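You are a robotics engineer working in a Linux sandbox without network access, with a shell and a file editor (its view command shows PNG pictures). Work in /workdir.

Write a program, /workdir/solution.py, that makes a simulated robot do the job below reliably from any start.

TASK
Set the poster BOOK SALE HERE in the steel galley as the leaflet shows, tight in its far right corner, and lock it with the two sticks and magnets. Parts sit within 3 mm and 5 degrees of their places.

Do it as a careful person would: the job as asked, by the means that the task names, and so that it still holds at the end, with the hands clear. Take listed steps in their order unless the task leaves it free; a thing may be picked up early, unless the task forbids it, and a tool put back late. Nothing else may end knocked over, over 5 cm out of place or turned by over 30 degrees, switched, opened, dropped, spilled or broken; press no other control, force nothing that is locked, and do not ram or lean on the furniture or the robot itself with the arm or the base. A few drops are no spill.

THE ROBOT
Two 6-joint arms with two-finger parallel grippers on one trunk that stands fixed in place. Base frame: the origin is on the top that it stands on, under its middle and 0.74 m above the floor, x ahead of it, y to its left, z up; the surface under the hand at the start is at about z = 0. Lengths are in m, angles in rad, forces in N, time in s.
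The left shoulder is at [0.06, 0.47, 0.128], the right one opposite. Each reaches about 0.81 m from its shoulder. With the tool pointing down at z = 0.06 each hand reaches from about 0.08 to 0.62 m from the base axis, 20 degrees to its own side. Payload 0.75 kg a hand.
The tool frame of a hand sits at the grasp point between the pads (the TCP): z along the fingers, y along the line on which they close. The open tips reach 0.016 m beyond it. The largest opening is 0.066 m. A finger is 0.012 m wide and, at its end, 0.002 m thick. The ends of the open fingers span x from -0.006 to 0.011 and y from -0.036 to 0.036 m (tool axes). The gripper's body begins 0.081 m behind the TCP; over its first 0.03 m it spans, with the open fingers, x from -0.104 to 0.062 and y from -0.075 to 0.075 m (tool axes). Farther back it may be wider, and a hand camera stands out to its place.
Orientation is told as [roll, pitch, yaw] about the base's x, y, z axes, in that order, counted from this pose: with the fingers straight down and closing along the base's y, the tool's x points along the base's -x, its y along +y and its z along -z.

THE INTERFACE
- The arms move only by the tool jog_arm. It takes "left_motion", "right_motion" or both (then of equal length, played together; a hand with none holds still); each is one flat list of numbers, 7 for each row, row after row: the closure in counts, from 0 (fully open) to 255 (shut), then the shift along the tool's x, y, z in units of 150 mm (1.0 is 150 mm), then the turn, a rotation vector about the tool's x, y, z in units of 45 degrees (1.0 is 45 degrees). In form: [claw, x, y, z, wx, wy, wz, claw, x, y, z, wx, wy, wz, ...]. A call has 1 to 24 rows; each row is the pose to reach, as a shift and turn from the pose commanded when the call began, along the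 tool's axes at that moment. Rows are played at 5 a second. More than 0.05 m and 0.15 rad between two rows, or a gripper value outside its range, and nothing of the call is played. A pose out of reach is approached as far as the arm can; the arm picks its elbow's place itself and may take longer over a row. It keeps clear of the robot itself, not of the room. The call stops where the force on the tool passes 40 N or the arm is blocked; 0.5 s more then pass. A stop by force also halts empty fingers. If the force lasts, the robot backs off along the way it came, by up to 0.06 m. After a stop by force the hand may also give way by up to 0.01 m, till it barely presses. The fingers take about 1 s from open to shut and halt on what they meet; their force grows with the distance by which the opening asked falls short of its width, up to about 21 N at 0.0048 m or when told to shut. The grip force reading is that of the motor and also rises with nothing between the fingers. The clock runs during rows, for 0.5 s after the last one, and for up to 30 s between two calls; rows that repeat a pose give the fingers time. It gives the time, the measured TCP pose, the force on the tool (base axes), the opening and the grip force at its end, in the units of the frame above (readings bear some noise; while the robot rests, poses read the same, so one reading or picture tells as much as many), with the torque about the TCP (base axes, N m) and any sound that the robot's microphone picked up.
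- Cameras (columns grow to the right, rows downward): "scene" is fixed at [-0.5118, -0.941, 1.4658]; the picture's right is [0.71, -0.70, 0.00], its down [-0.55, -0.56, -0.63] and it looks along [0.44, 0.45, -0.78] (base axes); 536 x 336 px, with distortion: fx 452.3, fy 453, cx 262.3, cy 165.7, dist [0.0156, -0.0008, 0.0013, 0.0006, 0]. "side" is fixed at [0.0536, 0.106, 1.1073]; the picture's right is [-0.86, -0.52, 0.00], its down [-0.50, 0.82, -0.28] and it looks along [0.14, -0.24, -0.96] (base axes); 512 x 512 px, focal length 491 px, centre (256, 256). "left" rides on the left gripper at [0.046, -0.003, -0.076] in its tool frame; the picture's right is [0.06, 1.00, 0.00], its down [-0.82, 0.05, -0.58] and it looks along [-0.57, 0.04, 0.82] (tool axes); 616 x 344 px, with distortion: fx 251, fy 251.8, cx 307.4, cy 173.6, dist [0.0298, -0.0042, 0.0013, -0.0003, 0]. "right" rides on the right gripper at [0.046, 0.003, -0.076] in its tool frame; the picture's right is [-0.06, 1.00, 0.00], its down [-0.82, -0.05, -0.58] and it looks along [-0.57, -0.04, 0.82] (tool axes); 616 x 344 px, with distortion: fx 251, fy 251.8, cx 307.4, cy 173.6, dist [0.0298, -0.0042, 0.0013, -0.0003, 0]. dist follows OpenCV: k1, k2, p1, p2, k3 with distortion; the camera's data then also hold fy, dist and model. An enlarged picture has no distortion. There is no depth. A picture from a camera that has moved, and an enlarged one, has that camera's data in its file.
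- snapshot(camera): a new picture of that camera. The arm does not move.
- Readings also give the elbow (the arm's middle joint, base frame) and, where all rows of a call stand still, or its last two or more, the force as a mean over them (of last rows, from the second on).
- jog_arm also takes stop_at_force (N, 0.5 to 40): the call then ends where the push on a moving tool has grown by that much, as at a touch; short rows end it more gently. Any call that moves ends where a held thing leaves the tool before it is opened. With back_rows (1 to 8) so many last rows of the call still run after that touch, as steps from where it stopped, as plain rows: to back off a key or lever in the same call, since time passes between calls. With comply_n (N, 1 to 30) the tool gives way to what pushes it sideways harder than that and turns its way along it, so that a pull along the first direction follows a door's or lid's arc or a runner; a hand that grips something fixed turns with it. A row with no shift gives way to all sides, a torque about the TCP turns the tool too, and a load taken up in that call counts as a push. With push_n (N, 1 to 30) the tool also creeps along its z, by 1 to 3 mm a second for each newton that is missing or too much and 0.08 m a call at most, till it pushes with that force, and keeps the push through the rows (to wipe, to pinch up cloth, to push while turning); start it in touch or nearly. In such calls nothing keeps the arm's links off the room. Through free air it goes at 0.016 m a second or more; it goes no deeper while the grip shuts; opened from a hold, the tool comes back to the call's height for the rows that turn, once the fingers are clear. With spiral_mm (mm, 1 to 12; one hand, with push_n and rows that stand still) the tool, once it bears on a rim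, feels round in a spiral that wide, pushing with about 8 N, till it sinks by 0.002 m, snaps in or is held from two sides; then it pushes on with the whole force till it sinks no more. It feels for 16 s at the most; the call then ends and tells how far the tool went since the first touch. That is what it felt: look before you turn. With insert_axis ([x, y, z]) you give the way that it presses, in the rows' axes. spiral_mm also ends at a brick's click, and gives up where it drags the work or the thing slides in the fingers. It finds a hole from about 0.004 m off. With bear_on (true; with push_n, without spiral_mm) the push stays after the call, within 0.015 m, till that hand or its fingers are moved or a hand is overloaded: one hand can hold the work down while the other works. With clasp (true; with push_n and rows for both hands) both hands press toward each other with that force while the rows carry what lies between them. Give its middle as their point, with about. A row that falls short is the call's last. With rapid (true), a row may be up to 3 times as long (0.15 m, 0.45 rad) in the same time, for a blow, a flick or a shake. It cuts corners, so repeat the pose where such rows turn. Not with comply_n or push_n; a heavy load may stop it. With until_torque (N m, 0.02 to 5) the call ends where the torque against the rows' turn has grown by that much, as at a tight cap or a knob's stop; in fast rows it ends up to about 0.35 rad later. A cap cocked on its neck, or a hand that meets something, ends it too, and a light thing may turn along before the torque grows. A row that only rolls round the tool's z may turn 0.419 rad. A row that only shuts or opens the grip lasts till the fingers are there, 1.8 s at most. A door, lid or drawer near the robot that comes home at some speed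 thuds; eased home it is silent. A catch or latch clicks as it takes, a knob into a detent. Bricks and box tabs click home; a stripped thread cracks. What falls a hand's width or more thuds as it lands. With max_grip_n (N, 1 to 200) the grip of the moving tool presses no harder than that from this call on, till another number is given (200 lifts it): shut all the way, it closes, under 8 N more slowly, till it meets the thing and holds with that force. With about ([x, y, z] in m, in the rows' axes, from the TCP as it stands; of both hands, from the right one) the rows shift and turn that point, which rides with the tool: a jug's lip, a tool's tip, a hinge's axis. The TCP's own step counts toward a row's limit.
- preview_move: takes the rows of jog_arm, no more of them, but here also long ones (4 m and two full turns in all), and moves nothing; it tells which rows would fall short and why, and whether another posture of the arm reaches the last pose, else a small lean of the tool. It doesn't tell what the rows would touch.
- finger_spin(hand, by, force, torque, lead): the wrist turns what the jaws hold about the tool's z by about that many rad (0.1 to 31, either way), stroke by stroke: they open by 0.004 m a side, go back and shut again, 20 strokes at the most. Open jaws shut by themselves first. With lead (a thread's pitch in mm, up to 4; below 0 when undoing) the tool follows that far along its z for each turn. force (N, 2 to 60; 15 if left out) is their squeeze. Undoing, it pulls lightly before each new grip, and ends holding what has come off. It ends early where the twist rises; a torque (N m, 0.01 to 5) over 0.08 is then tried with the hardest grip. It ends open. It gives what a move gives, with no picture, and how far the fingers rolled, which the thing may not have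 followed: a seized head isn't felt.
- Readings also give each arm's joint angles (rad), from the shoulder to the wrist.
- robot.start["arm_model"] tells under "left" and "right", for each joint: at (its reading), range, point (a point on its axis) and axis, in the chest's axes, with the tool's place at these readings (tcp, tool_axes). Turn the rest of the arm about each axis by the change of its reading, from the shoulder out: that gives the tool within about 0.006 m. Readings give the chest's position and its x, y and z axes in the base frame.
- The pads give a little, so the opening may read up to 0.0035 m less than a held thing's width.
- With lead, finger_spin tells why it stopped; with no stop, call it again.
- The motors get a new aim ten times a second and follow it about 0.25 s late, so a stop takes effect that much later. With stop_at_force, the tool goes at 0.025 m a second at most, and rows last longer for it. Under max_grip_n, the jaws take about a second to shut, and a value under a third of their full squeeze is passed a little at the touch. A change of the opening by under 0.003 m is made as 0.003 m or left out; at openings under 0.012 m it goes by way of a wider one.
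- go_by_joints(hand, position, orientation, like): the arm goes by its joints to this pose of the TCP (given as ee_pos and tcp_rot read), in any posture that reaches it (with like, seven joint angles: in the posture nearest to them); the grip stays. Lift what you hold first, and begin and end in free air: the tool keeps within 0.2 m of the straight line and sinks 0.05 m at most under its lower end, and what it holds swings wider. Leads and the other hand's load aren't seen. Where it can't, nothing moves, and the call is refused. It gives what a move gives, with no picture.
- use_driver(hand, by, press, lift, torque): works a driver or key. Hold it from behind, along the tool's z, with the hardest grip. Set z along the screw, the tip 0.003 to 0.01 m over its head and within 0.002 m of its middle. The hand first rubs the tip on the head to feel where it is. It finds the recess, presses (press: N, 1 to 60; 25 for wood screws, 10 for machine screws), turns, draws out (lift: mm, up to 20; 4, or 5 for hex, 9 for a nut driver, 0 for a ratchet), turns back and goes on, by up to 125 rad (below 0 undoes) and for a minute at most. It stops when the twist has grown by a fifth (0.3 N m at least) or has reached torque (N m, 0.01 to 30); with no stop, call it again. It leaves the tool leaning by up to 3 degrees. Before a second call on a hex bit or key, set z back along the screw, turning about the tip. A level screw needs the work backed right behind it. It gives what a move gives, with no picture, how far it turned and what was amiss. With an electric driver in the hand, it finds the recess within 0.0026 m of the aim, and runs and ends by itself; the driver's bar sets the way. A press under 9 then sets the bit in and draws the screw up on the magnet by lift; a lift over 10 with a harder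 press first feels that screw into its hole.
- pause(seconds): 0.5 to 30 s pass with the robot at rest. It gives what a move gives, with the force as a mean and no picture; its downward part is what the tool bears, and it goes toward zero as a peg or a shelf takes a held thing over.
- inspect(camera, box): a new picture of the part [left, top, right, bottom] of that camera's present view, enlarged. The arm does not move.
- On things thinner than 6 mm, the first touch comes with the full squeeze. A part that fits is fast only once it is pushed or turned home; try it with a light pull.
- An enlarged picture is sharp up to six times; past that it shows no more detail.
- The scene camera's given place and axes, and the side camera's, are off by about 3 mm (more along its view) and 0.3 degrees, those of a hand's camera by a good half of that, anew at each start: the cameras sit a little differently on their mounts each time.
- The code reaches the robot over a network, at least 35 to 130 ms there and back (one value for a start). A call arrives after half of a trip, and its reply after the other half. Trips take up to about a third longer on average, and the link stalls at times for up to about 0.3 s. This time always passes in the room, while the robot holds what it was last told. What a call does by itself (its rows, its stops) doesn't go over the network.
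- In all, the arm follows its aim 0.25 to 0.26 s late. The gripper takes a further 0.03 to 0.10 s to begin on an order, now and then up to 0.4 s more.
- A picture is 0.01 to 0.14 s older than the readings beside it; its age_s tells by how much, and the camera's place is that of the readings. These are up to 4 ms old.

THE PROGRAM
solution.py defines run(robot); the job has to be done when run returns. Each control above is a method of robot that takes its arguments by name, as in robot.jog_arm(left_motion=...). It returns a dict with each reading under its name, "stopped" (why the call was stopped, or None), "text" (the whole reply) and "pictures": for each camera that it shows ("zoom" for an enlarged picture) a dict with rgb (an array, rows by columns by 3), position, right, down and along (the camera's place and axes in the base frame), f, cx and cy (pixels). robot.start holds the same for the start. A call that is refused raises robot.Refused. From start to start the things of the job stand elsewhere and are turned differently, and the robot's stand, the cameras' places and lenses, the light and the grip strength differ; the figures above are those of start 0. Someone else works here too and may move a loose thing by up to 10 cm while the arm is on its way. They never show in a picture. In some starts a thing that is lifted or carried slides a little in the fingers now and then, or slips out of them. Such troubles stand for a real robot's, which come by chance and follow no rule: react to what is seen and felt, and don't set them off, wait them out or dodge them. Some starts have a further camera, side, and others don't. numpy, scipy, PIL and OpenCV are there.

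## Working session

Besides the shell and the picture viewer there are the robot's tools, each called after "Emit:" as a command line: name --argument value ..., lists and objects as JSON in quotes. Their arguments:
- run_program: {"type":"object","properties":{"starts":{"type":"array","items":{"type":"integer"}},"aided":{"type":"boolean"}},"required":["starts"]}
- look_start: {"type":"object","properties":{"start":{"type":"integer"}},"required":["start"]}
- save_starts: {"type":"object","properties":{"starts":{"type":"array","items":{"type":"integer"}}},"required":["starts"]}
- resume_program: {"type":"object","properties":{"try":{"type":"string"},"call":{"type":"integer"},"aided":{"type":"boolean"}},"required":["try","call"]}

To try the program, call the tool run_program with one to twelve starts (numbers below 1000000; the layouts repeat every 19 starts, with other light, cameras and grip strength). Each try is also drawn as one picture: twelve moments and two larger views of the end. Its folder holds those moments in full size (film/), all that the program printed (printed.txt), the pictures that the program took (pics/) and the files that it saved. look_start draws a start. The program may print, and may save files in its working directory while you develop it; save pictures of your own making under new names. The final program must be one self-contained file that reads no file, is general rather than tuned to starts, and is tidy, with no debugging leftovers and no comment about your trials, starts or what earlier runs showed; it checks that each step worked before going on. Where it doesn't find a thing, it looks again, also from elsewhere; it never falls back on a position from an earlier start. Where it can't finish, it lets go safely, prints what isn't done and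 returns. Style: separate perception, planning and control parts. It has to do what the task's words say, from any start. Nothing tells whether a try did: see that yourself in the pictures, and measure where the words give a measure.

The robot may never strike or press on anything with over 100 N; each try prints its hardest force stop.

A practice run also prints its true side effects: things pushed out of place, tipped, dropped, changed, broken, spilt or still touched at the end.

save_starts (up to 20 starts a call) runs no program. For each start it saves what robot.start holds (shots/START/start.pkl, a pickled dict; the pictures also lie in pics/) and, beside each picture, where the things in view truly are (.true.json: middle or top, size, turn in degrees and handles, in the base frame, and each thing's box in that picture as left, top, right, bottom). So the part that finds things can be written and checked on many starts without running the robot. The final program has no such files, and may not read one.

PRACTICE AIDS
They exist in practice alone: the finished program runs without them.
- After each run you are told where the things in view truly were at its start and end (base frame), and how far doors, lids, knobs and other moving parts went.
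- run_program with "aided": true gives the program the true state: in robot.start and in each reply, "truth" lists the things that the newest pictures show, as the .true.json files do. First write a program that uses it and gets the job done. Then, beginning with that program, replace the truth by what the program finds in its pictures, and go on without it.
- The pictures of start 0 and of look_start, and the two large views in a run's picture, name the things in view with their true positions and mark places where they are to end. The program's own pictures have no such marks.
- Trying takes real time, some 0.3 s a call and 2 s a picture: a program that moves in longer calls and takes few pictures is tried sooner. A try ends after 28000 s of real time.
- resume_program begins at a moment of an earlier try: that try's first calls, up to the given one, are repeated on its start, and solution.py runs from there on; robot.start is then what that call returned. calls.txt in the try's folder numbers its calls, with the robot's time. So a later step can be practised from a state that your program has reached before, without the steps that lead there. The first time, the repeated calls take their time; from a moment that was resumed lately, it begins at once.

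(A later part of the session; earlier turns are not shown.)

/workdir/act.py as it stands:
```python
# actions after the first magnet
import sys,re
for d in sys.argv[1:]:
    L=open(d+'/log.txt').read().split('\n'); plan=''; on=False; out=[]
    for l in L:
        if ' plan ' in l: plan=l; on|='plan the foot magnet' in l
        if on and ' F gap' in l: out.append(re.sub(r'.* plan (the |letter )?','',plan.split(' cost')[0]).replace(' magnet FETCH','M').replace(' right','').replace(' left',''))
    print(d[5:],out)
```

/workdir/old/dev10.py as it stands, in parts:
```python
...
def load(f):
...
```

```bash
cd /workdir && cat ev.sh; ls runs | tail -14; for r in runs/016_start63 runs/016_start70 runs/016_start74; do echo == $r; grep -n "RECOVER" $r/log.txt | cut -c1-200; done; python mg2.py runs/016_* 2>&1 | tail -30; python act.py runs/016_* 2>&1 | tail -30
```

```text
#!/bin/bash
# ev.sh run [from to] : only unusual events
grep -v "follow\|grip" runs/$1/log.txt | sed 's/ cpu [0-9.]*//; s/letter //; s/  */ /g' | awk -v a=${2:-0} -v b=${3:-9999} '{n=substr($2,2)+0; if(n>=a&&n<=b)print}' | grep "GONE\|NEW\|RECOVER\|None" | sed 's/fix \[[^]]*\] [0-9.]* //; s/|.*//' | cut -c1-${4:-260}
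015_start50
015_start52
016_start48
016_start57
016_start58
016_start60
016_start63
016_start65
016_start68
016_start70
016_start72
016_start73
016_start74
016_start75
== runs/016_start63
1:[0 p0 t0] RECOVER None
551:[523 p123 t934] RECOVER 'stopped in row 5 (right hand): the held thing left the tool; the commanded pose is now the measured one'
657:[616 p143 t1126] RECOVER 'stopped in row 5 (right hand): the held thing left the tool; the commanded pose is now the measured one'
== runs/016_start70
1:[0 p0 t0] RECOVER None
485:[454 p111 t814] RECOVER 'stopped in row 6 (right hand): the held thing left the tool; the commanded pose is now the measured one'
614:[566 p136 t1037] RECOVER 'stopped in row 6 (right hand): the held thing left the tool; the commanded pose is now the measured one'
== runs/016_start74
1:[0 p0 t0] RECOVER None
823:[754 p177 t1367] RECOVER 'stopped in row 7 (left hand): the force on the tool passed its limit at 40 N (the readings are from after the stop); the commanded pose is now the measured one'
878:[802 p189 t1453] RECOVER 'stopped in row 7 (left hand): the force on the tool passed its limit at 40 N (the readings are from after the stop); the commanded pose is now the measured one'
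016_start63 135 foot first right fwd [0. 1.] lean -0 err fwd 0.8 lowmiss fwd 0.6 endmiss fwd -0.1 z -2.1 load [-0.2 -0.2  0.1]
016_start63 138 side first left fwd [-1.  0.] lean -7 err fwd 0.3 lowmiss fwd -1.3 endmiss fwd -0.8 z -1.2 load [-0.   0.1 -0.4]
016_start65 133 foot first left fwd [-0.  1.] lean -0 err fwd 0.1 lowmiss fwd -0.5 endmiss fwd 0.3 z -1.1 load [-0.  -0.1 -1.6]
016_start65 139 side first left fwd [-1. -0.] lean -0 err fwd -0.9 lowmiss fwd 0.6 endmiss fwd -0.9 z -1.2 load [ 0.3  0.1 -0.8]
016_start68 131 foot first right fwd [-0.  1.] lean -0 err fwd -1.9 lowmiss fwd 0.4 endmiss fwd 0.4 z -1.3 load [-0.8 -0.  -0.8]
016_start68 133 foot nudge right fwd [-0.  1.] lean -0 err fwd 0.5 lowmiss fwd -0.5 endmiss fwd 0.8 z -3.2 load [-1.3  0.1 -1.7]
016_start68 136 side first left fwd [-1. -0.] lean -0 err fwd 0.7 lowmiss fwd -0.0 endmiss fwd 0.5 z -0.2 load [ 0.6  0.3 -0.5]
016_start70 128 foot first right fwd [0. 1.] lean -0 err fwd -0.8 lowmiss fwd 0.2 endmiss fwd -0.9 z -2.0 load [-0.6  0.4 -0.9]
016_start70 131 side first left fwd [-1.  0.] lean -14 err fwd -0.8 lowmiss fwd -1.2 endmiss fwd -1.9 z 0.5 load [ 0.6  0.  -2.7]
016_start72 126 foot first right fwd [0. 1.] lean -0 err fwd 2.6 lowmiss fwd 0.1 endmiss fwd -0.4 z 0.4 load [ 2.6 -0.2 -2.3]
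016_start72 128 foot nudge right fwd [0. 1.] lean -0 err fwd 1.3 lowmiss fwd 0.1 endmiss fwd 0.4 z -3.4 load [ 2.6  0.1 -1.4]
016_start72 131 side first left fwd [-1.  0.] lean -7 err fwd -0.1 lowmiss fwd -0.6 endmiss fwd 0.1 z -0.5 load [-0.8 -0.1 -0.6]
016_start73 135 foot first right fwd [0. 1.] lean -0 err fwd 1.4 lowmiss fwd -0.8 endmiss fwd -1.0 z -1.4 load [ 2.3  0.1 -2.6]
016_start73 138 side first left fwd [ 1. -0.] lean 21 err fwd 3.2 lowmiss fwd 0.2 endmiss fwd 0.9 z 0.5 load [-0.8 -0.  -1.4]
016_start73 142 side nudge right fwd [-1. -0.] lean -7 err fwd 2.2 lowmiss fwd 1.1 endmiss fwd 1.7 z -2.4 load [ 1.  -0.2 -1. ]
016_start73 146 side nudge right fwd [-1.  0.] lean -7 err fwd 0.7 lowmiss fwd 0.6 endmiss fwd 1.8 z -3.3 load [ 1.9 -0.2 -1.4]
016_start74 125 foot first right fwd [0. 1.] lean -0 err fwd -1.9 lowmiss fwd -1.1 endmiss fwd -1.2 z -1.1 load [-0.8  0.2 -1.4]
016_start74 127 foot nudge right fwd [0. 1.] lean -0 err fwd -3.0 lowmiss fwd 0.3 endmiss fwd -1.1 z -3.2 load [-0.9  0.1 -1.2]
016_start74 129 foot nudge right fwd [0. 1.] lean -0 err fwd -0.8 lowmiss fwd -0.2 endmiss fwd -1.0 z -2.5 load [-1.1  0.2 -1.1]
016_start74 132 side first left fwd [-1.  0.] lean -14 err fwd -1.6 lowmiss fwd -0.6 endmiss fwd -1.7 z 0.5 load [-0.6 -0.1 -1.6]
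016_start74 136 side nudge left fwd [-1.  0.] lean -7 err fwd -2.6 lowmiss fwd -0.1 endmiss fwd -1.6 z -2.2 load [ 1.   0.  -1.2]
016_start74 140 side nudge left fwd [-1.  0.] lean -7 err fwd -4.6 lowmiss fwd 0.1 endmiss fwd -2.7 z -0.3 load [ 0.8  0.2 -0.9]
016_start74 145 side nudge left fwd [-1.  0.] lean -7 err fwd -2.5 lowmiss fwd -0.7 endmiss fwd -0.7 z -2.8 load [ 1.8  0.3 -1.9]
016_start74 165 foot first right fwd [-0. -1.] lean -0 err fwd 0.3 lowmiss fwd 0.9 endmiss fwd 0.3 z -3.1 load [ 1.5  0.1 -0.2]
016_start74 178 side first left fwd [-1.  0.] lean -7 err fwd -0.1 lowmiss fwd -0.5 endmiss fwd -0.4 z -3.9 load [-0.1  0.2 -2.8]
016_start74 188 foot first right fwd [0. 1.] lean -0 err fwd 0.1 lowmiss fwd 0.0 endmiss fwd -1.2 z -2.0 load [-1.5  0.4 -0.8]
016_start75 122 foot first right fwd [-0.  1.] lean -7 err fwd 3.1 lowmiss fwd 0.0 endmiss fwd 0.6 z 2.8 load [-1.9 -0.2 -2.4]
016_start75 124 foot nudge right fwd [-0.  1.] lean -0 err fwd 4.0 lowmiss fwd -0.1 endmiss fwd -0.5 z -4.6 load [-1.2 -0.2  0.2]
016_start75 138 foot nudge right fwd [ 0. -1.] lean -0 err fwd 1.0 lowmiss fwd 0.4 endmiss fwd -0.7 z -3.4 load [ 0.6 -0.1 -1.2]
016_start75 141 side first left fwd [-1. -0.] lean -7 err fwd -0.2 lowmiss fwd 0.2 endmiss fwd -0.8 z -0.7 load [ 0.1  0.1 -1.7]
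016_start48 ['footM', 'sideM']
016_start57 ['footM', 'sideM']
016_start58 ['footM', 'side magnet RELAY', 'side magnet RELAY', 'sideM']
016_start60 ['footM', 'footM', 'sideM']
016_start63 ['footM', 'sideM']
016_start65 ['footM', 'side magnet RELAY', 'sideM']
016_start68 ['footM', 'footM', 'sideM']
016_start70 ['footM', 'sideM']
016_start72 ['footM', 'footM', 'sideM', 'side stick PUSH']
016_start73 ['footM', 'sideM', 'sideM', 'sideM', 'foot stick PUSH']
016_start74 ['footM', 'footM', 'footM', 'sideM', 'sideM', 'sideM', 'sideM', '1 (H) of HERE PUSH', 'foot stick PUSH', 'footM', 'foot stick PUSH', 'sideM', 'footM']
016_start75 ['footM', 'footM', 'foot stick PUSH', 'side stick PUSH', 'footM', 'sideM']
```

View /workdir/runs/016_start63/film.png

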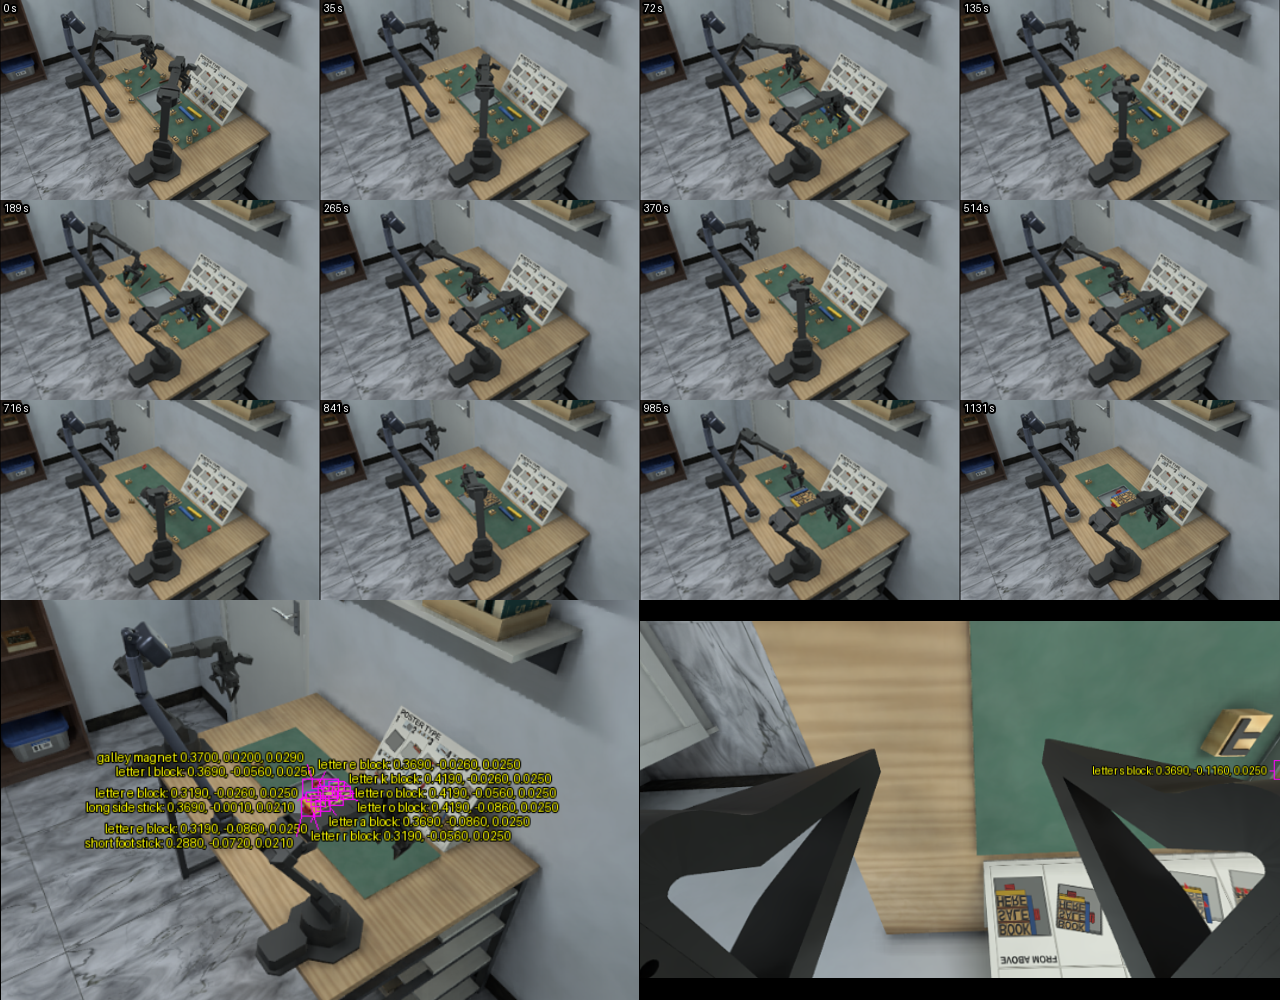

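```bash
cd /workdir && sed -n 600,880p runs/016_start74/log.txt | grep -v "follow\|grip" | sed 's/ cpu [0-9.]*//; s/letter //; s/  */ /g' | cut -c1-230; sed -n 812,824p runs/016_start74/log.txt | cut -c1-200
```

```text
[561 p130 t983] look r fix [-0.3 -0.4 -1.6] 0.6 | foot -0.4 0.8 -0.3 s0.79; side 0.1 -0.4 -0.0 s0.95; magn -0.6 -0.8 0.1 s0.78;
[561 p130 t983] plan the side magnet FETCH left cost 1.1 magnet(516 291 24 y72 t1 s0.90 b0.0) w 8 gap 32 lean -14
[564 p131 t991] look l fix [ 0.9 2.6 -0.1] 0.2 | foot -0.4 0.8 -0.3 s0.79; side 0.1 -0.4 -0.0 s0.95; magn -0.6 -0.8 0.1 s0.78;
[564 p131 t991] plan the side magnet FETCH left cost 0.4 magnet(514 288 24 y71 t1 s0.96 b0.0) w 8 gap 32 lean -14
[571 p132 t1006] look l fix [-0.4 0. 1. ] 0.6 load [-0.6 -0.1 -1.6] [-0.1 -0.8 -0.2] s0.88 | foot -0.4 0.8 -0.3 s0.79; side 0.1 0.4 1.4 s0.71; magn -0.6 -0.8 0.1 s0.78;
[578 p133 t1016] look l fix [-0.6 1.2 -0.8] 0.5 | side -0.1 0.2 0.2 s0.77; magn -0.6 -0.8 0.1 s0.82; magn 1.6 0.2 -0.0 s0.79;
[578 p133 t1016] plan the strip after SALE LOOK right cost 0.7
[582 p134 t1027] look r fix [-3.4 0.3 -0.1] 0.1 | side -0.1 0.2 0.2 s0.77; magn -0.8 -0.8 0.0 s0.70; magn 1.6 0.2 -0.0 s0.79;
[582 p134 t1027] plan the side magnet FETCH left cost 4.5 magnet(376 17 27 y179 t0 s0.79 b0.0) w 8 gap 15 lean -7
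[586 p135 t1038] look l fix [-0.5 1.2 -0.7] 0.5 | side -0.1 0.1 -0.0 s0.76; magn -0.8 -0.8 0.0 s0.77; magn 1.6 0.3 -0.0 s0.72;
[586 p135 t1038] plan the side magnet FETCH left cost 3.6 magnet(376 17 27 y179 t0 s0.72 b0.0) w 8 gap 16 lean -7
[592 p136 t1046] look l fix [-0.7 1.3 0.2] 0.5 load [ 1. 0. -1.2] [-0.2 0.2 0.1] s0.74 | foot -0.8 0.7 -0.5 s0.96; side -0.1 0.3 0.0 s0.68; magn -0.8 -0.8 0.0 s0.77;
[599 p137 t1056] look l fix [-0.3 1.8 -0.5] 0.5 | side -0.3 -0.0 -0.4 s0.77; magn -0.8 -0.8 0.0 s0.70; magn 2.6 0.2 -0.4 s0.76;
[599 p137 t1056] plan the strip after SALE LOOK right cost 0.7
[603 p138 t1067] look r fix [-3.3 1.1 -0.1] 0.1 | side -0.3 -0.0 -0.4 s0.77; magn -1.1 -0.7 0.0 s0.71; magn 2.6 0.2 -0.4 s0.76;
[603 p138 t1067] plan the side magnet FETCH left cost 4.3 magnet(377 17 27 y179 t0 s0.76 b0.0) w 8 gap 16 lean -7
[607 p139 t1078] look l fix [-0.2 2. -0.5] 0.5 | side -0.4 -0.1 -0.5 s0.77; magn -1.1 -0.7 0.0 s0.81; magn 2.7 0.3 -0.7 s0.71;
[607 p139 t1078] plan the side magnet FETCH left cost 3.5 magnet(378 17 27 y179 t0 s0.71 b0.0) w 8 gap 16 lean -7
[613 p140 t1086] look l fix [-0.7 2. -0.2] 0.4 load [ 0.8 0.2 -0.9] [-0.1 0.7 -0. ] s0.77 | foot -0.9 0.5 -0.5 s0.96; side -0.4 -0.1 -0.5 s0.77; magn -1.1 -0.7 0.0 s0.81;
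[620 p141 t1096] look l fix [ 0.4 2.2 -0.6] 0.6 | side -0.5 -0.2 -0.4 s0.76; magn -1.1 -0.8 0.0 s0.76; magn 4.6 0.7 -0.8 s0.72;
[620 p141 t1096] plan the strip after SALE LOOK right cost 0.7
[624 p142 t1107] look r fix [-2.3 1.3 0.2] 0.2 | side -0.5 -0.2 -0.4 s0.76; magn -1.4 -0.7 0.1 s0.71; magn 4.6 0.7 -0.8 s0.72;
[624 p142 t1107] plan the foot stick LOOK right cost 0.4
[626 p143 t1109] look r fix [-2.7 1.9 -0.4] 0.1 | side -0.5 -0.2 -0.4 s0.76; magn -1.4 -0.7 0.1 s0.75; magn 4.6 0.7 -0.8 s0.72;
[626 p143 t1109] plan the side magnet FETCH left cost 4.1 magnet(379 17 27 y178 t0 s0.72 b0.0) w 8 gap 16 lean -7
[630 p144 t1120] look l fix [ 0.6 2.2 -0.1] 0.6 | side -0.5 -0.3 -0.5 s0.72; magn -1.4 -0.7 0.1 s0.73; magn 4.5 0.7 -0.9 s0.73;
[630 p144 t1120] plan the side magnet FETCH left cost 3.2 magnet(379 17 27 y178 t0 s0.73 b0.0) w 8 gap 16 lean -7
[637 p145 t1130] look l fix [-0.3 1.8 0. ] 0.4 load [ 1.8 0.3 -1.9] [-0.4 0.6 -0.2] s0.75 | foot -0.8 1.1 -0.0 s0.96; side -0.5 -0.3 -0.5 s0.72; magn -1.4 -0.7 0.1 s0.73;
[647 p146 t1144] look l fix [ 0.1 2.2 -0.2] 0.6 | side -0.2 -0.1 -0.5 s0.77; magn -1.5 -0.7 0.1 s0.77; magn 2.5 -0.0 0.6 s0.73;
[647 p146 t1144] plan the strip after SALE LOOK right cost 0.7
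[651 p147 t1155] look r fix [-2.4 0.9 -0.1] 0.4 | side -0.2 -0.1 -0.5 s0.77; magn -1.7 -0.4 0.2 s0.66; magn 2.5 -0.0 0.6 s0.73;
[651 p147 t1155] plan 4 (E) of HERE LOOK right cost 0.4
[653 p148 t1157] look r fix [-2.5 1.1 0. ] 0.5 | side -0.1 0.1 -0.2 s0.83; magn -1.9 -0.3 0.1 s0.83; magn 2.5 -0.0 0.6 s0.73;
[653 p148 t1157] plan 2 (E) of HERE LOOK right cost 0.4
[655 p149 t1159] look r fix [-3. 1.4 0.1] 0.3 | side -0.1 0.1 -0.2 s0.83; magn -2.3 0.1 0.1 s0.76; magn 2.5 -0.0 0.6 s0.73;
[655 p149 t1159] plan 1 (H) of HERE LOOK right cost 0.2
[657 p150 t1161] look r fix [-3. 1.5 0.4] 0.4 | side -0.1 0.1 -0.2 s0.83; magn -2.4 0.2 0.0 s0.67; magn 2.5 -0.0 0.6 s0.73;
[657 p150 t1161] plan 1 (H) of HERE LOOK right cost 0.7
[660 p151 t1169] look r fix [0.2 1.4 0.1] 0.2 | side -0.1 0.1 -0.1 s0.97; magn -2.6 0.7 0.1 s0.76; magn 2.5 -0.0 0.6 s0.84;
[660 p151 t1169] plan 1 (H) of HERE LOOK right cost 0.7
[662 p152 t1173] look r fix [-1.1 0.1 -0.3] 0.2 | side -0.0 0.0 -0.1 s0.97; magn -2.6 0.7 0.1 s0.76; magn 2.5 -0.0 0.6 s0.84;
[662 p152 t1173] plan 1 (H) of HERE PUSH right cost 5.6 [ 1. -0. 0.] gap 0 lean 22 ['H', 'foot stick']
[664 p153 t1176] look r fix [-1.5 -0. -1. ] 0.2 | side -0.0 0.0 -0.1 s0.72; magn -2.5 0.8 0.1 s0.85; magn 2.5 -0.0 0.6 s0.84;
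[664 p153 t1176] plan 1 (H) of HERE PUSH right cost 5.0 [ 1. -0. 0.] gap 0 lean 22 ['H', 'foot stick']
[670 p154 t1186] look r fix [-2.7 -0. -1. ] 0.2 | side -0.4 -0.1 -0.1 s0.87; magn -2.5 1.2 0.2 s0.84; magn 2.5 -0.0 0.6 s0.84;
[670 p154 t1186] plan the strip after SALE LOOK right cost 0.7
[672 p155 t1191] look r fix [-3.8 1.1 -0.1] 0.3 | side -0.4 -0.1 -0.1 s0.87; magn -2.5 1.2 0.2 s0.48; magn 2.5 -0.0 0.6 s0.84;
[672 p155 t1191] plan the foot stick LOOK right cost 0.4
[674 p156 t1194] look r fix [-3.8 1.6 -0.7] 0.2 | side -0.4 -0.1 -0.1 s0.87; magn -3.1 1.3 0.2 s0.54; magn 2.5 -0.0 0.6 s0.84;
[674 p156 t1194] plan the foot stick LOOK right cost 0.7
[677 p157 t1201] look r fix [-0.2 1.5 -0.7] 0.4 | side -0.5 -0.1 -0.4 s0.76; magn -3.4 1.4 0.1 s0.57; magn 2.6 0.0 0.5 s0.88;
[677 p157 t1201] plan the foot stick LOOK left cost 0.7
[680 p158 t1211] look l fix [ 0.2 1.2 -0.3] 0.7 | side -0.5 -0.1 -0.4 s0.76; magn -3.5 1.5 0.1 s0.54; magn 2.6 0.0 0.5 s0.88;
[680 p158 t1211] plan the foot stick PUSH left cost 2.6 [-0. -1. 0.] gap 0 lean 26 ['foot stick']
[683 p159 t1218] look l fix [-2. 1.1 0.1] 0.3 | side -0.6 0.2 -0.0 s0.79; magn -3.5 0.6 0.0 s0.66; magn 2.8 -0.1 0.4 s0.79;
[683 p159 t1218] plan the foot stick PUSH left cost 2.0 [-0. -1. 0.] gap 0 lean 26 ['foot stick']
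[689 p160 t1227] look l fix [-2. 0.8 0.3] 0.3 | side -0.7 0.5 0.5 s0.80; magn -3.5 -0.6 -0.0 s0.64; magn 3.1 -0.3 0.1 s0.74;
[689 p160 t1227] plan the foot magnet LOOK right cost 0.7
[692 p161 t1236] look r fix [-0.3 1.6 -0.7] 0.4 | side -0.5 0.4 0.5 s0.81; magn -2.9 1.3 0.0 s0.69; magn 3.1 -0.3 0.1 s0.74;
[692 p161 t1236] plan the foot magnet LOOK right cost 0.7
[695 p162 t1244] look r fix [-3.5 1.7 -1. ] 0.3 | side -0.5 0.4 0.5 s0.81; magn -3.0 1.4 0.0 s0.67; magn 3.1 -0.3 0.1 s0.74;
[695 p162 t1244] plan the foot magnet LOOK left cost 0.7
[698 p163 t1253] look l fix [ 0.1 1.2 -0.1] 0.7 | side -0.5 0.4 0.5 s0.82; magn -3.0 1.5 -0.0 s0.68; magn 3.1 -0.3 0.1 s0.74;
[698 p163 t1253] plan the foot magnet FETCH right cost 1.5 magnet(268 -73 27 y89 t0 s0.68 b0.0) w 8 gap 18 lean -0
[701 p164 t1262] look r fix [-3.5 1.7 -0.9] 0.2 | side -0.5 0.4 0.5 s0.82; magn -3.0 1.2 -0.0 s0.63; magn 3.1 -0.3 0.1 s0.74;
[701 p164 t1262] plan the foot magnet FETCH right cost 0.7 magnet(268 -73 27 y89 t0 s0.63 b0.0) w 8 gap 18 lean -0
[707 p165 t1270] look r fix [-3.1 1.2 -1.2] 0.1 load [ 1.5 0.1 -0.2] [0.2 4. 0.2] s0.69 | foot 0.4 -0.1 -0.1 s0.68; side -0.5 0.4 0.5 s0.82; magn 3.1 -0.3 0.1 s0.74;
[715 p166 t1282] look r fix [-3.2 1.6 -1.7] 0.1 | side -0.5 0.4 0.5 s0.82; magn -0.4 0.9 0.1 s0.77; magn 3.1 -0.3 0.1 s0.74;
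[715 p166 t1282] plan 4 (E) of HERE LOOK left cost 0.7
[718 p167 t1291] look l fix [0.9 1.6 0.3] 0.6 | side -2.6 0.2 -0.3 s0.89; magn -0.4 0.9 0.1 s0.65; magn 3.4 1.7 -0.1 s0.63;
[718 p167 t1291] plan the side stick LOOK left cost 0.4
[720 p168 t1293] look l fix [1.4 1.7 0.4] 0.4 | side -3.0 0.6 -0.6 s0.87; magn -0.4 0.9 0.1 s0.65; magn 3.3 3.0 0.1 s0.80;
[720 p168 t1293] plan the side stick LOOK right cost 0.7
[723 p169 t1302] look r fix [-1.8 1.6 0. ] 0.5 | side -3.2 0.4 -0.6 s0.88; magn -0.4 0.9 0.1 s0.65; magn 3.3 3.1 -0.1 s0.73;
[723 p169 t1302] plan the side stick LOOK right cost 0.7
[726 p170 t1312] look r fix [-0.3 3. 0. ] 0.4 | side -3.3 0.5 -0.7 s0.86; magn -0.4 0.9 0.1 s0.75; magn 3.3 3.3 -0.1 s0.78;
[726 p170 t1312] plan the foot stick LOOK right cost 0.7
[728 p171 t1316] look r fix [ 0.5 1.8 -0.5] 0.4 | side -3.3 0.5 -0.7 s0.90; magn -0.4 1.4 0.0 s0.76; magn 3.3 3.3 -0.1 s0.85;
[728 p171 t1316] plan the foot stick LOOK right cost 0.7
[731 p172 t1324] look r fix [-2.9 2.1 -0.7] 0.3 | side -3.3 0.5 -0.7 s0.90; magn -0.5 1.6 0.0 s0.76; magn 3.3 3.3 -0.1 s0.85;
[731 p172 t1324] plan the foot stick LOOK left cost 0.7
[734 p173 t1333] look l fix [ 0.8 1.7 -0.3] 0.9 | side -3.4 0.5 -0.7 s0.86; magn -0.5 1.7 -0.0 s0.80; magn 3.3 3.3 -0.1 s0.85;
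[734 p173 t1333] plan the foot stick PUSH left cost 10.7 [-0. -1. 0.] gap 0 lean 22 ['foot stick']
[737 p174 t1340] look l fix [-0.9 1.4 0.4] 0.4 | side -3.6 0.6 -0.6 s0.86; magn -0.6 1.5 0.0 s0.85; magn 3.5 3.2 -0.1 s0.74;
[737 p174 t1340] plan the foot stick PUSH left cost 9.7 [-0. -1. 0.] gap 0 lean 22 ['foot stick']
[743 p175 t1350] look l fix [-0.9 1.7 0.2] 0.3 | side -1.3 0.9 -0.2 s0.83; magn -0.7 -0.1 0.3 s0.85; magn 3.7 2.8 -0.1 s0.74;
[743 p175 t1350] plan the side magnet FETCH left cost 3.4 magnet(379 19 27 y179 t0 s0.74 b0.0) w 8 gap 17 lean -7
[745 p176 t1354] look l fix [0.9 2.3 0.3] 0.6 | side -1.0 0.7 -0.3 s0.80; magn -0.8 -0.1 0.3 s0.84; magn 2.7 3.3 -0.2 s0.71;
[745 p176 t1354] plan the side magnet FETCH left cost 2.1 magnet(378 20 27 y179 t0 s0.71 b0.0) w 8 gap 17 lean -7
[751 p177 t1362] look l fix [0.3 2.7 0.2] 0.5 load [ 0.5 0.1 -1.9] [-0.1 1.4 0. ] s0.75 | foot -0.1 -0.3 0.2 s0.91; side -1.0 0.8 -0.4 s0.89; magn -0.8 -0.1 0.3 s0.84;
[754 p177 t1367] RECOVER 'stopped in row 7 (left hand): the force on the tool passed its limit at 40 N (the readings are from after the stop); the commanded pose is now the measured one'
[759 p178 t1372] look l fix [-0.8 3.3 0.2] 0.5 load [-0.1 0.2 -2.8] [-0.3 1.4 0.2] s0.75 | foot -0.1 -0.3 0.2 s0.91; side -1.0 0.8 -0.4 s0.89; magn -0.8 -0.1 0.3 s0.84;
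[766 p179 t1382] look l fix [-0.5 3.6 -0. ] 0.5 | side -0.4 0.1 -0.3 s0.76; magn -0.8 -0.1 0.2 s0.71; magn 0.1 0.2 -0.8 s0.68;
[766 p179 t1382] plan the strip after SALE LOOK right cost 0.7
[770 p180 t1393] look r fix [-3.7 2.5 -0.1] 0.3 | side -0.4 0.1 -0.3 s0.76; magn -0.9 0.1 0.2 s0.46; magn 0.1 0.2 -0.8 s0.68;
[770 p180 t1393] plan 1 (B) of BOOK LOOK right cost 0.7
[770 p180 t1393] plan 1 (B) of BOOK LOOK right cost 0.7
[772 p181 t1396] look r fix [-3.3 2.6 -0.6] 0.4 | side -0.4 0.1 -0.3 s0.76; magn -0.9 0.2 0.1 s0.65; magn 0.1 0.2 -0.8 s0.68;
[772 p181 t1396] plan 3 (O) of BOOK LOOK right cost 0.4
[774 p182 t1398] look r fix [-3.1 1.9 -0.6] 0.3 | side -0.4 0.1 -0.3 s0.76; magn -1.0 0.3 0.1 s0.68; magn 0.1 0.2 -0.8 s0.68;
[774 p182 t1398] plan the side stick LOOK right cost 0.6
[776 p183 t1400] look r fix [-3. 2. 0.1] 0.5 | side 0.1 -0.6 -0.0 s0.96; magn -1.0 0.3 0.1 s0.68; magn 0.9 0.1 -0.4 s0.77;
[776 p183 t1400] plan the foot magnet LOOK right cost 0.7
[779 p184 t1407] look r fix [-0.3 2.7 -0.4] 0.4 | side 0.1 -0.6 -0.0 s0.86; magn -2.4 1.9 -0.3 s0.66; magn 0.9 0.1 -0.4 s0.77;
[779 p184 t1407] plan the foot magnet LOOK right cost 0.7
[782 p185 t1415] look r fix [-3.6 2.8 -0.8] 0.3 | side 0.1 -0.6 -0.0 s0.86; magn -2.6 2.1 -0.3 s0.63; magn 0.9 0.1 -0.4 s0.77;
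[782 p185 t1415] plan the foot magnet LOOK left cost 0.7
[785 p186 t1424] look l fix [0.1 2.2 0.1] 0.7 | side 0.1 -0.6 -0.1 s0.84; magn -2.6 2.1 -0.2 s0.65; magn 0.9 0.1 -0.4 s0.77;
[785 p186 t1424] plan the foot magnet FETCH right cost 1.7 magnet(268 -72 27 y89 t0 s0.65 b0.0) w 8 gap 17 lean -0
[788 p187 t1433] look r fix [-0.7 2.6 -1.1] 0.4 | side 0.1 -0.6 -0.1 s0.84; magn -2.6 2.3 -0.1 s0.59; magn 0.9 0.1 -0.4 s0.77;
[788 p187 t1433] plan the foot magnet FETCH right cost 1.0 magnet(268 -72 27 y89 t0 s0.59 b0.0) w 8 gap 17 lean -0
[795 p188 t1442] look r fix [-0.5 2.6 -0.8] 0.3 load [-1.5 0.4 -0.8] [ 0.5 0.3 -1.1] s0.66 | foot 0.4 -0.4 -0.2 s0.59; side 0.1 -0.6 -0.1 s0.84; magn 0.9 0.1 -0.4 s0.77;
[802 p189 t1453] look r fix [-1. 3.1 -1.1] 0.4 | side 0.1 -0.6 -0.1 s0.84; magn 0.0 -0.2 -0.1 s0.79; magn 0.9 0.1 -0.4 s0.77;
[802 p189 t1453] plan None None
[802 p189 t1453] RECOVER 'stopped in row 7 (left hand): the force on the tool passed its limit at 40 N (the readings are from after the stop); the commanded pose is now the measured one'
[744 p175 t1354]    follow l [77.9 20.9 14.8] to [378.6  19.1  80.2] miss [-0.1  0.7  0.2] rot 0.1  gap 66.0
[745 p176 t1354]   look l fix [0.9 2.3 0.3] 0.6 cpu 0.4  | side -1.0 0.7 -0.3 s0.80; magn -0.8 -0.1 0.3 s0.84; magn 2.7 3.3 -0.2 s0.71;
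[745 p176 t1354] plan the side magnet FETCH left cost 2.1 magnet(378 20 27 y179 t0 s0.71 b0.0) w 8 gap 17 lean -7 cpu 0.1
[746 p176 t1356]    follow l [ -2.1  -1.  -24.3] to [377.6  19.6  56.1] miss [ 1.4 -0.6  0.5] rot 0.3  gap 16.8
[747 p176 t1358]    follow l [ -1.4   0.6 -24.5] to [377.6  19.6  32.1] miss [0.6 0.5 0.6] rot 0.2  gap 16.8
[748 p176 t1359]    grip 0 -> 7.2
[749 p176 t1360]    follow l [-1.1 -1.3 47.1] to [377.6  19.6  80.1] miss [ 1.   0.3 -1. ] rot 0.2  gap 7.2
[750 p176 t1362]    follow l [-2.7  3.4  0.8] to [375.9  23.4  79.9] miss [ 0.4 -0.1 -1.4] rot 0.2  gap 7.2
[751 p177 t1362]   look l fix [0.3 2.7 0.2] 0.5 cpu 0.2 load [ 0.5  0.1 -1.9] [-0.1  1.4  0. ] s0.75 | foot -0.1 -0.3 0.2 s0.91; side -1.0 0.8 -0.4 s0.89; magn -0.8 -0.1 0.3 s0.84;
[752 p177 t1364]    follow l [ -0.1   1.4 -18.4] to [375.9  23.4  59.9] miss [-0.2 -0.5 -0.9] rot 0.1  gap 7.2
[753 p177 t1365]    follow l [  0.2   0.5 -19.1] to [375.9  23.4  39.9] miss [-0.4 -0.1 -0.8] rot 0.2  gap 7.2
[754 p177 t1367] RECOVER 'stopped in row 7 (left hand): the force on the tool passed its limit at 40 N (the readings are from after the stop); the commanded pose is now the measured one'
[757 p177 t1370]    follow l [ 0.   0.  27.9] to [376.2  23.3  78.2] miss [-0.3  1.6  0.5] rot 0.1  gap 7.2
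```

```bash
cd /workdir && python - <<'E'
import json,glob,collections
c=collections.Counter()
for f in glob.glob('shots/*/pics/*.true.json'):
    t=json.load(open(f))['things']; c[(f.split('_')[-1],len(t))]+=1
    for x in t:
        if 'block' not in x['name'] and 'stri' not in x['name'] and 'stick' not in x['name']: c[x['name']]+=1
print(c)
t=json.load(open('shots/0/pics/000_right.true.json')); print(json.dumps(t)[:1500])
E
tail -8 runs/016_start63/log.txt | cut -c1-250
```

```text
Counter({('side.true.json', 16): 19, ('scene.true.json', 16): 19, ('right.true.json', 16): 19, ('left.true.json', 16): 19})
{"time_s": 0.0, "things": [{"name": "letter b block", "centre": [0.214, -0.514, 0.018], "size": [0.03, 0.042, 0.023], "yaw": -48.0, "tilt": 17, "foot_top_z": [0.0, 0.037]}, {"name": "letter o block", "centre": [0.165, 0.277, 0.012], "size": [0.03, 0.042, 0.023], "yaw": -160.0, "tilt": 0, "foot_top_z": [0.0, 0.023]}, {"name": "letter o block", "centre": [0.486, -0.431, 0.021], "size": [0.03, 0.042, 0.023], "yaw": 97.0, "tilt": 0, "foot_top_z": [0.009, 0.032]}, {"name": "letter k block", "centre": [0.255, 0.134, 0.021], "size": [0.03, 0.042, 0.023], "yaw": -93.0, "tilt": 0, "foot_top_z": [0.009, 0.032]}, {"name": "thin spacing strip", "centre": [0.492, 0.001, 0.017], "size": [0.12, 0.008, 0.016], "yaw": -72.0, "tilt": 0, "foot_top_z": [0.009, 0.025]}, {"name": "letter s block", "centre": [0.17, -0.23, 0.012], "size": [0.03, 0.042, 0.023], "yaw": 46.0, "tilt": 0, "foot_top_z": [0.0, 0.023]}, {"name": "letter a block", "centre": [0.397, 0.342, 0.019], "size": [0.03, 0.042, 0.023], "yaw": -168.0, "tilt": 19, "foot_top_z": [0.0, 0.038]}, {"name": "letter l block", "centre": [0.316, 0.163, 0.021], "size": [0.03, 0.042, 0.023], "yaw": -116.0, "tilt": 0, "foot_top_z": [0.009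, 0.032]}, {"name": "letter e block", "centre": [0.176, 0.031, 0.012], "size": [0.03, 0.042, 0.023], "yaw": -133.0, "tilt": 0, "foot_top_z": [0.0, 0.023]}, {"name": "thin spacing strip", "centre": [0.449, 0.177, 0.017], "size": [0.12, 0.008, 0.016], "yaw": -172.0, "tilt": 0, "foot_top_z": [0.009, 0.025]}, {"name": 
[613 p142 t1117]   look l fix [ 0.7 -0.2  1.3] 0.3 cpu 0.4  | side 0.1 0.0 -0.1 s0.93; magn -0.8 0.6 -0.1 s0.72; magn 0.7 0.6 -0.2 s0.88;
[613 p142 t1117] plan the foot magnet LOOK right cost 0.7
[614 p142 t1122]    follow l [-102.5  465.9  105.3] to [259.8 469.8 188. ] miss [ 0.8 -1.  -0.2] rot 0.5  gap 65.9
[615 p142 t1126]    follow r [   2.1  426.5 -104.6] to [264.1 -52.3  85. ] miss [ 0.4 -1.   1. ] rot 0.1  gap 65.6
[616 p143 t1126]   look r fix [ 0.3 -0.2 -0.2] 0.3 cpu 0.2  | side 0.1 0.0 -0.1 s0.93; magn 0.1 0.1 -0.1 s0.84; magn 0.7 0.6 -0.2 s0.88;
[616 p143 t1126] plan None None
[616 p143 t1126] RECOVER 'stopped in row 5 (right hand): the held thing left the tool; the commanded pose is now the measured one'
[617 p143 t1131]    follow r [  -0.3 -426.8  104. ] to [ 259.8 -470.2  188. ] miss [-0.6  0.5 -0.6] rot 0.0  gap 65.6
```

```bash
cd /workdir && cp solution.py tmp/solution_016.py && cat > solution.py <<'E'
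def run(robot):
    def names(r):
        t=r.get('truth'); t=t['things'] if isinstance(t,dict) else t
        return [x['name'] for x in t] if t else t
    print(type(robot.start.get('truth')), len(names(robot.start)))
    for cam in ('left','right'):
        r=robot.snapshot(camera=cam); print(cam,names(r))
    r=robot.inspect(camera='scene',box=[330,150,420,220]); print('zoom',r.get('truth'))
    r=robot.inspect(camera='left',box=[250,50,350,150]); print('zoom',names(r))
E
```

```text
(no output)
```

Emit:
run_program --starts '[6]' --aided true

```text
start 6: the program ran to its end; ended at 1 s after 4 calls; force stops 0; side effects: none; picture: runs/017_start6/film.png
truly, at the start (base frame, m): letter b block middle [0.279, -0.43, 0.021], turned -35.0 degrees; letter o block middle [0.212, 0.175, 0.021], turned 12.0 degrees; letter o block middle [0.344, -0.405, 0.021], turned -26.0 degrees; letter k block middle [0.174, 0.384, 0.012], turned -65.0 degrees; thin spacing strip middle [0.355, 0.171, 0.017], turned 25.0 degrees; letter s block middle [0.236, -0.245, 0.021], turned 115.0 degrees; letter a block middle [0.304, 0.38, 0.021], turned 8.0 degrees; letter l block middle [0.385, 0.282, 0.021], turned -58.0 degrees; letter e block middle [0.173, 0.06, 0.012], turned -125.0 degrees; thin spacing strip middle [0.5, 0.11, 0.017], turned -5.0 degrees; letter h block middle [0.506, 0.163, 0.021], turned 110.0 degrees; letter e block middle [0.212, -0.382, 0.021], turned -176.0 degrees; letter r block middle [0.172, -0.25, 0.012], turned -116.0 degrees; letter e block middle [0.326, -0.277, 0.021], turned 84.0 degrees; long side stick middle [0.405, -0.245, 0.017], turned -90.0 degrees; short foot stick middle [0.453, -0.268, 0.017], turned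 96.0 degrees
truly, at the end (base frame, m): letter b block middle [0.279, -0.43, 0.021], turned -35.0 degrees; letter o block middle [0.212, 0.175, 0.021], turned 12.0 degrees; letter o block middle [0.344, -0.405, 0.021], turned -26.0 degrees; letter k block middle [0.174, 0.384, 0.012], turned -65.0 degrees; thin spacing strip middle [0.355, 0.171, 0.017], turned 25.0 degrees; letter s block middle [0.236, -0.245, 0.021], turned 115.0 degrees; letter a block middle [0.304, 0.38, 0.021], turned 8.0 degrees; letter l block middle [0.385, 0.282, 0.021], turned -58.0 degrees; letter e block middle [0.173, 0.06, 0.012], turned -125.0 degrees; thin spacing strip middle [0.5, 0.11, 0.017], turned -5.0 degrees; letter h block middle [0.506, 0.163, 0.021], turned 110.0 degrees; letter e block middle [0.212, -0.382, 0.021], turned -176.0 degrees; letter r block middle [0.172, -0.25, 0.012], turned -116.0 degrees; letter e block middle [0.326, -0.277, 0.021], turned 84.0 degrees; long side stick middle [0.405, -0.245, 0.017], turned -90.0 degrees; short foot stick middle [0.453, -0.268, 0.017], turned 96.0 degrees
]}, {'name': 'letter o block', 'centre': [0.212, 0.175, 0.021], 'size': [0.03, 0.042, 0.023], 'yaw': 12.0, 'tilt': 0, 'foot_top_z': [0.009, 0.032]}, {'name': 'letter o block', 'centre': [0.344, -0.405, 0.021], 'size': [0.03, 0.042, 0.023], 'yaw': -26.0, 'tilt': 0, 'foot_top_z': [0.009, 0.032]}, {'name': 'letter k block', 'centre': [0.174, 0.384, 0.012], 'size': [0.03, 0.042, 0.023], 'yaw': -65.0, 'tilt': 0, 'foot_top_z': [0.0, 0.023]}, {'name': 'thin spacing strip', 'centre': [0.355, 0.171, 0.017], 'size': [0.12, 0.008, 0.016], 'yaw': 25.0, 'tilt': 0, 'foot_top_z': [0.009, 0.025]}, {'name': 'letter s block', 'centre': [0.236, -0.245, 0.021], 'size': [0.03, 0.042, 0.023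], 'yaw': 115.0, 'tilt': 0, 'foot_top_z': [0.009, 0.032]}, {'name': 'letter a block', 'centre': [0.304, 0.38, 0.021], 'size': [0.03, 0.042, 0.023], 'yaw': 8.0, 'tilt': 0, 'foot_top_z': [0.009, 0.032]}, {'name': 'letter l block', 'centre': [0.385, 0.282, 0.021], 'size': [0.03, 0.042, 0.023], 'yaw': -58.0, 'tilt': 0, 'foot_top_z': [0.009, 0.032]}, {'name': 'letter e block', 'centre': [0.173, 0.06, 0.012], 'size': [0.03, 0.042, 0.023], 'yaw': -125.0, 'tilt': 0, 'foot_top_z': [0.0, 0.023]}, {'name': 'thin spacing strip', 'centre': [0.5, 0.11, 0.017], 'size': [0.12, 0.008, 0.016], 'yaw': -5.0, 'tilt': 0, 'foot_top_z': [0.009, 0.025]}, {'name': 'letter h block', 'centre': [0.506, 0.163, 0.021], 'size': [0.03, 0.042, 0.023], 'yaw': 110.0, 'tilt': 0, 'foot_top_z': [0.009, 0.032]}, {'name': 'letter e block', 'centre': [0.212, -0.382, 0.021], 'size': [0.03, 0.042, 0.023], 'yaw': -176.0, 'tilt': 0, 'foot_top_z': [0.009, 0.032]}, {'name': 'letter r block', 'centre': [0.172, -0.25, 0.012], 'size': [0.03, 0.042, 0.023], 'yaw': -116.0, 'tilt': 0, 'foot_top_z': [0.0, 0.023]}, {'name': 'letter e block', 'centre': [0.326, -0.277, 0.021], 'size': [0.03, 0.042, 0.023], 'yaw': 84.0, 'tilt': 0, 'foot_top_z': [0.009, 0.032]}, {'name': 'long side stick', 'centre': [0.405, -0.245, 0.017], 'size': [0.14, 0.02, 0.016], 'yaw': -90.0, 'tilt': 0, 'foot_top_z': [0.009, 0.025]}, {'name': 'short foot stick', 'centre': [0.453, -0.268, 0.017], 'size': [0.118, 0.02, 0.016], 'yaw': 96.0, 'tilt': 0, 'foot_top_z': [0.009, 0.025]}]
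zoom ['letter b block', 'letter o block', 'letter o block', 'letter k block', 'thin spacing strip', 'letter s block', 'letter a block', 'letter l block', 'letter e block', 'thin spacing strip', 'letter h block', 'letter e block', 'letter r block', 'letter e block', 'long side stick', 'short foot stick']
```

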